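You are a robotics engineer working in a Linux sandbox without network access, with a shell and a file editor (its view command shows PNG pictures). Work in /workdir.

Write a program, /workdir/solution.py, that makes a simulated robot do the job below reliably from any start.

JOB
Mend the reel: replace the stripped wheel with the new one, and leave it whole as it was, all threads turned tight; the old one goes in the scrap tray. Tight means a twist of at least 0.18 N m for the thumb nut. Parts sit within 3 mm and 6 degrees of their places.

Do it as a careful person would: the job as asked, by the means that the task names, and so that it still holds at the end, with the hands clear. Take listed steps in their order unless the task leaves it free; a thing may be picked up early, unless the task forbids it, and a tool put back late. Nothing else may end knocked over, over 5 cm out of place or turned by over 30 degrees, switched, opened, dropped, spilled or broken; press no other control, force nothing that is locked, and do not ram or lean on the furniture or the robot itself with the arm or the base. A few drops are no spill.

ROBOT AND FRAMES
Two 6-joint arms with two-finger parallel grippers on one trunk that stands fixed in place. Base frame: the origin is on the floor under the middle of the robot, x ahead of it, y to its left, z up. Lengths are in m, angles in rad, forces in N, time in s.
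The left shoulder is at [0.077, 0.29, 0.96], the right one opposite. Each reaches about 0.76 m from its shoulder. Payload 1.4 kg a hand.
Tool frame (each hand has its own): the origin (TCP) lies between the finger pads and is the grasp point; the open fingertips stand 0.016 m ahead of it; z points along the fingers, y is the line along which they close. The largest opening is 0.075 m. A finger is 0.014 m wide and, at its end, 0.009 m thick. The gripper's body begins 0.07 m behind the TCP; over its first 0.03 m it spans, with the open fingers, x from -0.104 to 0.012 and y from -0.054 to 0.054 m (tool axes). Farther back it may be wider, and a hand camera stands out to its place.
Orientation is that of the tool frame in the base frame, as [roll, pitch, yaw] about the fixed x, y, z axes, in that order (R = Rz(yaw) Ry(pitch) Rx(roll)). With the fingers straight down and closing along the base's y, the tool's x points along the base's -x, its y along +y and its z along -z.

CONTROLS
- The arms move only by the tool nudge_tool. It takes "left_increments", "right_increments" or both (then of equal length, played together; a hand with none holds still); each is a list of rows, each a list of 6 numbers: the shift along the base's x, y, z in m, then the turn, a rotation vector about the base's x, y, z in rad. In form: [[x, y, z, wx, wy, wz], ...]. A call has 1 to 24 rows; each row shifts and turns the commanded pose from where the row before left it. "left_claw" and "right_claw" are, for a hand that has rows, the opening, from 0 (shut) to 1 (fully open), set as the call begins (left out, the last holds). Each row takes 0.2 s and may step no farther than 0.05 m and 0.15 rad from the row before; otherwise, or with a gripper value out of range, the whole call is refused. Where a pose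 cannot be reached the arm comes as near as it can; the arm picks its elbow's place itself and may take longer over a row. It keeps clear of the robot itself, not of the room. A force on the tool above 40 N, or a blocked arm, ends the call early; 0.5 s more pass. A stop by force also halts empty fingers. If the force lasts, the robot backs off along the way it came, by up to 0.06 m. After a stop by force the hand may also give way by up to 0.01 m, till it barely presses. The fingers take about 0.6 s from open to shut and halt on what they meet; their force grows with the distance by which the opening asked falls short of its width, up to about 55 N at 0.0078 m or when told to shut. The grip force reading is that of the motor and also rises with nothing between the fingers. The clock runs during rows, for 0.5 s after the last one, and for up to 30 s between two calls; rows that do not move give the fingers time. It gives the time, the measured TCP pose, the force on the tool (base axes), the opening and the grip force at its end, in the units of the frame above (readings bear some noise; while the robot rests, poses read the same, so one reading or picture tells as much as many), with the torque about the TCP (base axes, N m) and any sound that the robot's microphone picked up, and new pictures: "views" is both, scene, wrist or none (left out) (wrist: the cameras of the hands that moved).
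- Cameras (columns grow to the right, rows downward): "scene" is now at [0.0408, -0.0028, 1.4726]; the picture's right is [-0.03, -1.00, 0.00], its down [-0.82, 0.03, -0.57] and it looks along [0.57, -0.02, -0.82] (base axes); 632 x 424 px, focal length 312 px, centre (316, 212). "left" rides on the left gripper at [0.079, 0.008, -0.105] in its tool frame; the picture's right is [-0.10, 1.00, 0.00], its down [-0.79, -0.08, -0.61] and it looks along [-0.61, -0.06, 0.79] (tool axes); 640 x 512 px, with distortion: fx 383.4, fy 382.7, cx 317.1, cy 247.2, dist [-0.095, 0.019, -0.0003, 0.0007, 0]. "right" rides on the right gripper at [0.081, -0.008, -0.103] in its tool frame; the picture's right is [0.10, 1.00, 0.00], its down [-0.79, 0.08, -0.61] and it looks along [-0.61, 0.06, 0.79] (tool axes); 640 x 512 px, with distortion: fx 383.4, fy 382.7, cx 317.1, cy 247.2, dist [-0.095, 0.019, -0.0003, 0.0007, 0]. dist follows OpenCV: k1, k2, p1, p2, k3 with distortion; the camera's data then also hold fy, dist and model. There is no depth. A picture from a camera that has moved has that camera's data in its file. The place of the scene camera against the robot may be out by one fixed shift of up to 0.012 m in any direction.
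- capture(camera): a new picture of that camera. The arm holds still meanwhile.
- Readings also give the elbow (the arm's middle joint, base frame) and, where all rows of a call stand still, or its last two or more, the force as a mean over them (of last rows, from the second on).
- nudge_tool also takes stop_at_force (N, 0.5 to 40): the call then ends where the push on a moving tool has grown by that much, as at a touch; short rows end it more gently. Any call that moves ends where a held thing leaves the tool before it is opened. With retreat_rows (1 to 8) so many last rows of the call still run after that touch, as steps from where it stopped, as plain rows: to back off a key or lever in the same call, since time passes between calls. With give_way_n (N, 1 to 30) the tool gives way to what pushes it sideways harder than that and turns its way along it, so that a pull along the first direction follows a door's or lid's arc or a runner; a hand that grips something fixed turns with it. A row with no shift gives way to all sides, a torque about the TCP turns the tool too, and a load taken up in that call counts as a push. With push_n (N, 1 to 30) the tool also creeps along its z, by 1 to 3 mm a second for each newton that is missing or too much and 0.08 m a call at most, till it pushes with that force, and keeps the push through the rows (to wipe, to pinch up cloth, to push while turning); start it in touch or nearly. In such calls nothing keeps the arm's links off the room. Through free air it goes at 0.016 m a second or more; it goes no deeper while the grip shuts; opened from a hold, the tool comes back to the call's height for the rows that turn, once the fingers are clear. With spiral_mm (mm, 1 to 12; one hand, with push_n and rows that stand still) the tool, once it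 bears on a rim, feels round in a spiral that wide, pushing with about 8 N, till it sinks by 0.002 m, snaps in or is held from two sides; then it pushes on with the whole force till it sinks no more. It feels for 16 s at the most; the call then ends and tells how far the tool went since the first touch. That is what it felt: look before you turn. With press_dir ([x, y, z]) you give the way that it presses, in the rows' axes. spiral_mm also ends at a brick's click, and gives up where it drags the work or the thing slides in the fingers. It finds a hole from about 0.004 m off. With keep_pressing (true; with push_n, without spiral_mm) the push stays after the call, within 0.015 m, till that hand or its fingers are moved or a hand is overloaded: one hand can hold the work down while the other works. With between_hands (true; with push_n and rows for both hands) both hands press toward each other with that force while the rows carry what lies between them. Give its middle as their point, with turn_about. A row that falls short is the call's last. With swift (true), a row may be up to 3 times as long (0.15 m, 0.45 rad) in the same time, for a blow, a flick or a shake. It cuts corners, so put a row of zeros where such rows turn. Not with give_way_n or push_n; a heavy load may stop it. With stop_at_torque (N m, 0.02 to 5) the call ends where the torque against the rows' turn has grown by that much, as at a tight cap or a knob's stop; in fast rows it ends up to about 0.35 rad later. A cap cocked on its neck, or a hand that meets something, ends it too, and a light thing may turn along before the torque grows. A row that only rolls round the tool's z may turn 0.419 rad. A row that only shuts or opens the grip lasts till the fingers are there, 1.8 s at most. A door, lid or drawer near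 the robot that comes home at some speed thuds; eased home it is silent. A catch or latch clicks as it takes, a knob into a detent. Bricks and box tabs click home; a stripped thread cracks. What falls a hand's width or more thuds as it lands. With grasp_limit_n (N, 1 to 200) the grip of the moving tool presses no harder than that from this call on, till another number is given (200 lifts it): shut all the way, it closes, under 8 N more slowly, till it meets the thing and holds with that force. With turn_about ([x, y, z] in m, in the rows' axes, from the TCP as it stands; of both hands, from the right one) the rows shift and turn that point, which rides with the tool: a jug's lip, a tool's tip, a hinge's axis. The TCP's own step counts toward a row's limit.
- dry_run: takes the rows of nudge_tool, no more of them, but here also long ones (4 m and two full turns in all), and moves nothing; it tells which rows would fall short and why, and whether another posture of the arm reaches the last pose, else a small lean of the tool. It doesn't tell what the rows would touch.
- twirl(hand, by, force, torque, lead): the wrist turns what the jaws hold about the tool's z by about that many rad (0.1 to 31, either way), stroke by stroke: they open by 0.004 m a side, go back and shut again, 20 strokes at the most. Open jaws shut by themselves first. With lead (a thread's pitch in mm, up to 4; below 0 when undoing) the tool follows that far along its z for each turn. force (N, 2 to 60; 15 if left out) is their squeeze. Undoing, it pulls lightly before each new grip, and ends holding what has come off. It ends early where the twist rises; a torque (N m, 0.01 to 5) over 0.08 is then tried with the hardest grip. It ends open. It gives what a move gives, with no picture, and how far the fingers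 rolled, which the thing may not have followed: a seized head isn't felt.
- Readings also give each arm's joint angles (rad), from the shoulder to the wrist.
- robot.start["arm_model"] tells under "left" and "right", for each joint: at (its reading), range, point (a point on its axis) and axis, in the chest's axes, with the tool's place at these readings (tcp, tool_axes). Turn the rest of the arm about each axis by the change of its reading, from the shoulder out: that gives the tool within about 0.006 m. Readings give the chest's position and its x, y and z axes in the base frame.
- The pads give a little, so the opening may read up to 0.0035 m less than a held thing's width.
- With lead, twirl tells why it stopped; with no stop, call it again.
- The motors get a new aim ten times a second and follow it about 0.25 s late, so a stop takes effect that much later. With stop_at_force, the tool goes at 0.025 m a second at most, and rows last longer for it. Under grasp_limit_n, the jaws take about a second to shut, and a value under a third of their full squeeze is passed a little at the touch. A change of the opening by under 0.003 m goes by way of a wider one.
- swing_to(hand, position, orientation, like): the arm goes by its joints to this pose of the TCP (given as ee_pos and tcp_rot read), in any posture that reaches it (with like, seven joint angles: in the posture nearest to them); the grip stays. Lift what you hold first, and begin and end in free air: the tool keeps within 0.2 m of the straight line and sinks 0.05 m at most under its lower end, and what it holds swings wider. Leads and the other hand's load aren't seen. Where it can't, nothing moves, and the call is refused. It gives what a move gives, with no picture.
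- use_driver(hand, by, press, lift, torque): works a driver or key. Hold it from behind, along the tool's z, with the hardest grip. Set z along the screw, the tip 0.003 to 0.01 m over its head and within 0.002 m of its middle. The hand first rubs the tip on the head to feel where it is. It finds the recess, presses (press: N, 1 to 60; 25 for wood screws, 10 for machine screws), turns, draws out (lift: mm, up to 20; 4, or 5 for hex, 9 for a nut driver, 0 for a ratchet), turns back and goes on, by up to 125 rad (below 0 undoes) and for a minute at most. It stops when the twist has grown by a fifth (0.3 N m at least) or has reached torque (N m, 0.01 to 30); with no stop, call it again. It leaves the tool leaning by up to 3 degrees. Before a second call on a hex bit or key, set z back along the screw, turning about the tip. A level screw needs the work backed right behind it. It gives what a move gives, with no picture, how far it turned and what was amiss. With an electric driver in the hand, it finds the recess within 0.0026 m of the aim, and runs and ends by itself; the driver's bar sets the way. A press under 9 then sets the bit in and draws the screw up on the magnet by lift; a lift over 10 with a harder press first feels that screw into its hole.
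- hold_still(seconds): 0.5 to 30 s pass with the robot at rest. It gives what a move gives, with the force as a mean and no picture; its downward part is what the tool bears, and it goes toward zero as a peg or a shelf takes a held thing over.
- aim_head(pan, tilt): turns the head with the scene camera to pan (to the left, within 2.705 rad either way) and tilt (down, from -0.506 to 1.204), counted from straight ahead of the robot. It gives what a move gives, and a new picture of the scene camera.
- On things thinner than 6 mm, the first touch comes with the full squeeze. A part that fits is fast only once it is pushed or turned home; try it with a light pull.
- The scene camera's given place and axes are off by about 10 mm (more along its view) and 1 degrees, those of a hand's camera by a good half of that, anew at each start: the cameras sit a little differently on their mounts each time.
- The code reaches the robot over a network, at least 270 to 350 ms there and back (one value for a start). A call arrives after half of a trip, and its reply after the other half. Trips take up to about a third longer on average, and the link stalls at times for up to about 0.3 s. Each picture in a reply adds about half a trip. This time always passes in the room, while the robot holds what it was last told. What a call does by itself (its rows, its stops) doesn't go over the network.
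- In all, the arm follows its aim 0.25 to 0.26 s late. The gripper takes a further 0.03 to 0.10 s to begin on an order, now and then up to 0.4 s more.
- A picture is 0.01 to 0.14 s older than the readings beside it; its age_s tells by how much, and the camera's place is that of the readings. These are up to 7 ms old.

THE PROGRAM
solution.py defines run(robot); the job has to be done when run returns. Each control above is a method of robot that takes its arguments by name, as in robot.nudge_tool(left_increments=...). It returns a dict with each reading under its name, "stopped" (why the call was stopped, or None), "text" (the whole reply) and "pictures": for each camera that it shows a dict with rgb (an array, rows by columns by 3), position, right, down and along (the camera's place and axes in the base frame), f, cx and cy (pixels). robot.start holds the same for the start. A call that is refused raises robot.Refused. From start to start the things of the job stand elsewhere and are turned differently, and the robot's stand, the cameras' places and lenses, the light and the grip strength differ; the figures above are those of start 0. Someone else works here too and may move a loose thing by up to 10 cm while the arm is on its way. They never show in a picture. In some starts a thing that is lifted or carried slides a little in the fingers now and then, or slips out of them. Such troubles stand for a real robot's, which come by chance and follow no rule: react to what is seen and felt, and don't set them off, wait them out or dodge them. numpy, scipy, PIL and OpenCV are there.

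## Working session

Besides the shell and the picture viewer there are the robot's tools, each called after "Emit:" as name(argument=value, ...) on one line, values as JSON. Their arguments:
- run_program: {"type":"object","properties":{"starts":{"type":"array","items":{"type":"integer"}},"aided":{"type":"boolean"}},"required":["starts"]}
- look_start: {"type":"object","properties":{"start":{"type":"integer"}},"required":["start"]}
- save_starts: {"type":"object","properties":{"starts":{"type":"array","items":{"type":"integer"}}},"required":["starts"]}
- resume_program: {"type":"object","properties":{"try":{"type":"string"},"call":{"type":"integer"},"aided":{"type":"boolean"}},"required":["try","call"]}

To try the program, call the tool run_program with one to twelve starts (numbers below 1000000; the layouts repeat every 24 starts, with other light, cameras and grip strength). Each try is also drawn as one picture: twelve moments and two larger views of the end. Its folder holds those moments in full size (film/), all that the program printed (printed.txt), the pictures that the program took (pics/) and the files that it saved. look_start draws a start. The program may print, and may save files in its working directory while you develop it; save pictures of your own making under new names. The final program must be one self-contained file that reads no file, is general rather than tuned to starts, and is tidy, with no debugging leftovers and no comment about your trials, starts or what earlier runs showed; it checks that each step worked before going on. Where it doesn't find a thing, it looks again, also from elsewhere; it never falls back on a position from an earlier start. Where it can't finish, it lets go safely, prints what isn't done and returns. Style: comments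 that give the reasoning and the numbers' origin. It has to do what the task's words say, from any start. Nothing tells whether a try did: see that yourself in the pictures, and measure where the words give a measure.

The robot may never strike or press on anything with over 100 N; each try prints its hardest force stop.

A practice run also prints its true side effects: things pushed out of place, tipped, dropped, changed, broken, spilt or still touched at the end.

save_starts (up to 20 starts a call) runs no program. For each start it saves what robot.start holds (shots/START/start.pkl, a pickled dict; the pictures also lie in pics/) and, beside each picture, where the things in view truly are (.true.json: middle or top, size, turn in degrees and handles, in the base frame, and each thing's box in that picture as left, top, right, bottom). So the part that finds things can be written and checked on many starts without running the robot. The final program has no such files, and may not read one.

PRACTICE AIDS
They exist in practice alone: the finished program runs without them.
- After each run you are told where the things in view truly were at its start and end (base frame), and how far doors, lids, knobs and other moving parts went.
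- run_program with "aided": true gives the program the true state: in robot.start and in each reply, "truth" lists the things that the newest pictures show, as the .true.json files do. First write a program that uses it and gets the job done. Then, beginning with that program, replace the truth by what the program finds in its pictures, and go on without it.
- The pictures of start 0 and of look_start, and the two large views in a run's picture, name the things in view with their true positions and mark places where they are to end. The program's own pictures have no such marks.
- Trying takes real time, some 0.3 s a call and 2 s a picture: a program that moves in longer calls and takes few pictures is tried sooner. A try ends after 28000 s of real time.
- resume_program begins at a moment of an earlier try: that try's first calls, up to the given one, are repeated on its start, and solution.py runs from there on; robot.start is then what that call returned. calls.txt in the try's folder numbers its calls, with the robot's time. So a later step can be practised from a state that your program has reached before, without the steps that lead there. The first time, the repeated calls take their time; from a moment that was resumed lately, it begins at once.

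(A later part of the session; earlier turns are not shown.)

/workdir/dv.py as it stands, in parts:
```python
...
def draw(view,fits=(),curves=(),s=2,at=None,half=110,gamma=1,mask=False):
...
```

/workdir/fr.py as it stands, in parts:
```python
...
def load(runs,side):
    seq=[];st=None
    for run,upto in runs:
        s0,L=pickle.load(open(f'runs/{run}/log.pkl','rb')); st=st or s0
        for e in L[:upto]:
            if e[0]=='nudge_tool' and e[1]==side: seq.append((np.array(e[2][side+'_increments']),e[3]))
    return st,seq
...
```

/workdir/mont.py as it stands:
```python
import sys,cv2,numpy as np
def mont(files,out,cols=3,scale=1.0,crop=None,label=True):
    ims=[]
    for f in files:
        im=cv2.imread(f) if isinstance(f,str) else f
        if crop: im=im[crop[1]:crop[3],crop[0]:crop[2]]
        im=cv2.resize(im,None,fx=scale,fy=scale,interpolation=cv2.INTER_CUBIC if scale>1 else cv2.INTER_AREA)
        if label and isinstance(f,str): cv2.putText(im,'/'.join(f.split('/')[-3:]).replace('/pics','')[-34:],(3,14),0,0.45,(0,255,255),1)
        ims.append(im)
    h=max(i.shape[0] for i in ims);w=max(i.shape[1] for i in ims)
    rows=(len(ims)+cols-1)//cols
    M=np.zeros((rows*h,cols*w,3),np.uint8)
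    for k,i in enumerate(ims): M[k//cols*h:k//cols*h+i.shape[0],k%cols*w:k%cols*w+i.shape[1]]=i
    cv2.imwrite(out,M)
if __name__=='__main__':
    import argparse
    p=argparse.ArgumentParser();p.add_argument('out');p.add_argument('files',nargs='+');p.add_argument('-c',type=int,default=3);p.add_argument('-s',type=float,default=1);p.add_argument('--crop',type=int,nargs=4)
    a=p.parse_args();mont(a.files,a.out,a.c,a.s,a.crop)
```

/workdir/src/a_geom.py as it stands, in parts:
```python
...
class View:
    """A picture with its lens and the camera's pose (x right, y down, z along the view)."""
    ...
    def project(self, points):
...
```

View /workdir/v/a.png

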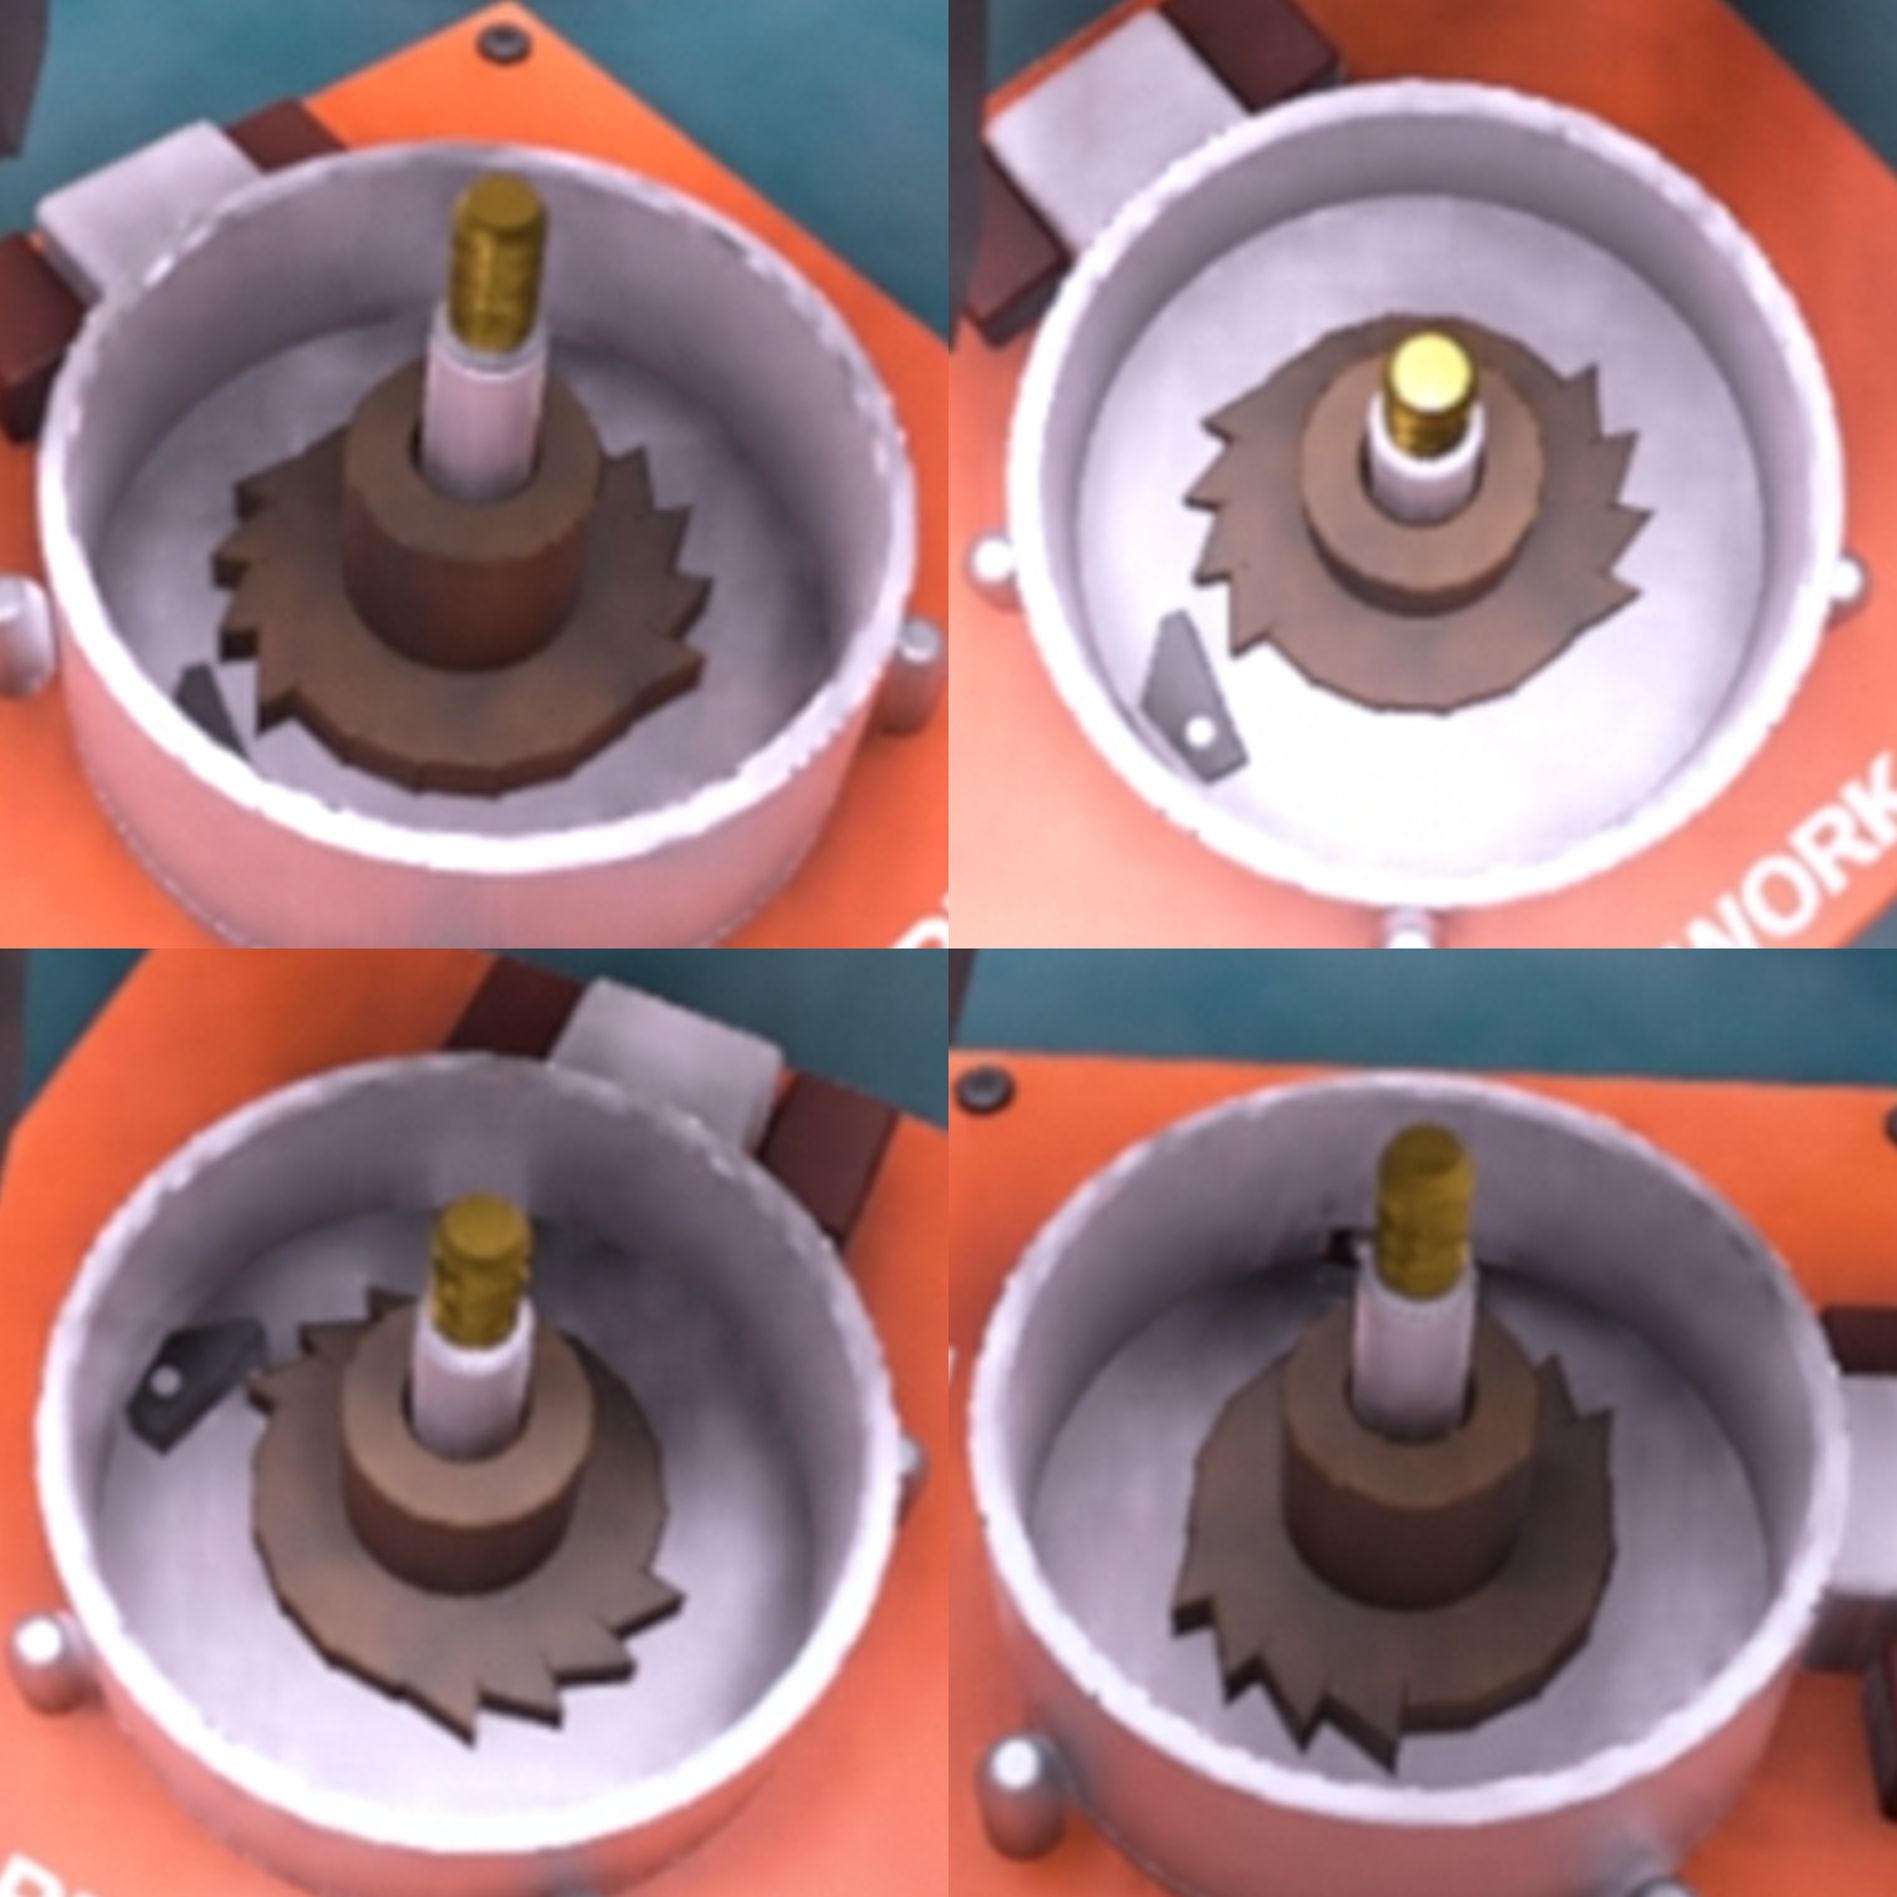

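```bash
cd /workdir; cat >> dv.py <<'E'
def truth_of(n):
    T={}
    for f in glob.glob(f'shots/{n}/pics/*.true.json'):
        for t in json.load(open(f))['things']:
            if 'centre' in t: T[t['name']]=t
    return T
E
cat > t5.py <<'E'
from dv import *
np.seterr(all='ignore')
for d in sorted(glob.glob('runs/014_start*')):
    st,L=pickle.load(open(d+'/log.pkl','rb')); r=L[2][3]; v=View(r['pictures']['scene']); T=truth_of(int(d.split('start')[1]))
    T.update({t['name']:t for t in r['truth'] if 'centre' in t})
    def col(p,n=1):
        u=v.project(np.array(p)).round().astype(int); return np.median(v.rgb[u[1]-n:u[1]+n+1,u[0]-n:u[0]+n+1].reshape(-1,3),0).astype(int)
    c=np.array(T['reel lid']['centre'])
    R,G,B=np.moveaxis(v.rgb,-1,0); teal=(G>1.25*R)&(B>1.25*R)&(B<1.5*G)
    bench=np.median(v.rgb[teal],0).astype(int)
    print(d[-7:],'bench',bench,teal.sum(),np.percentile((G/R)[teal],[2,50,98]),np.percentile((B/G)[teal],[2,50,98]),*[(k,col(T[k]['centre'],2)) for k in ('scrap tray','new wheel') if k in T], 'plate',col([c[0],c[1]+0.055,0.754]), 'white',np.percentile(v.rgb.reshape(-1,3),97,axis=0))
print(st['arm_model']['right']['range'])
print(r['text'])
ims=[]
for n in (0,7,11,20):
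    st,L=pickle.load(open(f'runs/014_start{n}/log.pkl','rb')); v=View(L[2][3]['pictures']['scene']); ims.append(draw(v,s=2)[100:650,150:1100])
mont(ims,'v/a.png',2)
E
python t5.py
```

```text
_start0 bench [ 75 115 125] 28670 [1.27 1.51 1.88] [1.06 1.08 1.13] ('scrap tray', array([240, 105,  99])) ('new wheel', array([ 62, 103, 170])) plate [238 169 136] white [241. 232. 228.]
start11 bench [ 67 108 127] 21227 [1.27 1.53 1.95] [1.13 1.16 1.21] ('new wheel', array([ 66, 108, 178])) plate [239 135 110] white [226. 221. 229.]
start12 bench [ 64 103 114] 23067 [1.3  1.59 2.  ] [1.09 1.11 1.16] ('scrap tray', array([235,  87,  81])) ('new wheel', array([ 67, 100, 171])) plate [243 143 104] white [216. 207. 209.]
start15 bench [ 61  95 103] 28046 [1.27 1.53 2.  ] [1.05 1.08 1.12] ('scrap tray', array([218,  98,  95])) ('new wheel', array([ 62,  97, 104])) plate [233 123  94] white [210. 197. 191.]
start17 bench [ 62  98 108] 28274 [1.3  1.58 2.03] [1.08 1.11 1.16] ('scrap tray', array([234,  83,  78])) ('new wheel', array([ 88, 131, 225])) plate [244 121  83] white [217. 208. 207.]
_start2 bench [ 60 106 121] 32818 [1.39 1.75 2.26] [1.11 1.14 1.19] ('scrap tray', array([228,  89,  86])) ('new wheel', array([ 88, 143, 241])) plate [239 143 106] white [218. 226. 230.]
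start20 bench [ 68 107 117] 23427 [1.29 1.57 1.98] [1.06 1.08 1.13] ('scrap tray', array([244,  91,  84])) ('new wheel', array([ 81, 129, 214])) plate [249 142 103] white [234. 223. 218.]
start21 bench [ 61  94 101] 22295 [1.29 1.53 1.95] [1.05 1.08 1.12] ('scrap tray', array([231,  77,  70])) ('new wheel', array([ 63,  94, 103])) plate [249 120  77] white [218. 202. 194.]
_start4 bench [ 79 118 125] 17755 [1.27 1.48 1.85] [1.04 1.06 1.1 ] ('scrap tray', array([255, 122, 115])) ('new wheel', array([106, 154, 234])) plate [232 164 129] white [250. 228. 222.]
_start7 bench [54 89 97] 17978 [1.33 1.63 2.11] [1.06 1.09 1.13] ('scrap tray', array([214,  73,  67])) ('new wheel', array([ 59,  93, 152])) plate [224 110  74] white [197. 188. 183.]
_start8 bench [ 63  95 103] 21796 [1.26 1.48 1.89] [1.06 1.08 1.13] ('scrap tray', array([238, 102,  99])) ('new wheel', array([ 78, 119, 202])) plate [254 132  91] white [220. 203. 198.]
_start9 bench [ 67 102 110] 23524 [1.27 1.49 1.88] [1.06 1.08 1.12] ('scrap tray', array([255,  85,  77])) ('new wheel', array([113, 139, 214])) plate [255 141  97] white [241. 218. 211.]
[[-2.58309, 3.01942], [-1.53589, 2.05949], [0.0, 0.0], [0.03491, 3.05433], [-1.53589, 1.53589], [0.03491, 3.10669], [-2.05949, 2.05949]]
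clock: 9.9
left_ee_pos: [0.2496, 0.3807, 0.999]
left_tcp_rot: [3.14, -0.009, -2.843]
left_force: [-2.7, -1.8, -1.6]
left_ft_torque: [0.01, 0.04, 0.04]
left_width: 0.075
left_finger_force: 0.0
left_joint angles: [-0.382, -0.075, 0.0, 1.826, 1.4, 1.574, -0.084]
left_elbow: [0.061, 0.2986, 1.223]
right_ee_pos: [0.2489, -0.3788, 0.9971]
right_tcp_rot: [-3.136, -0.009, 2.841]
right_force: [-2.2, 1.6, -2.5]
right_ft_torque: [0.01, 0.0, -0.07]
right_width: 0.0751
right_finger_force: 0.0
right_joint angles: [-0.375, -0.08, 0.0, 1.836, 1.395, 1.576, -0.075]
right_elbow: [0.0599, -0.2986, 1.2205]
chest position: [-0.0, 0.0001, 0.9602]
chest axes: [[1.0, 0.0, 0.0], [0.0, 1.0, 0.0], [0.0, 0.0, 1.0]]
head pan, tilt: [-0.099, 0.949]
```

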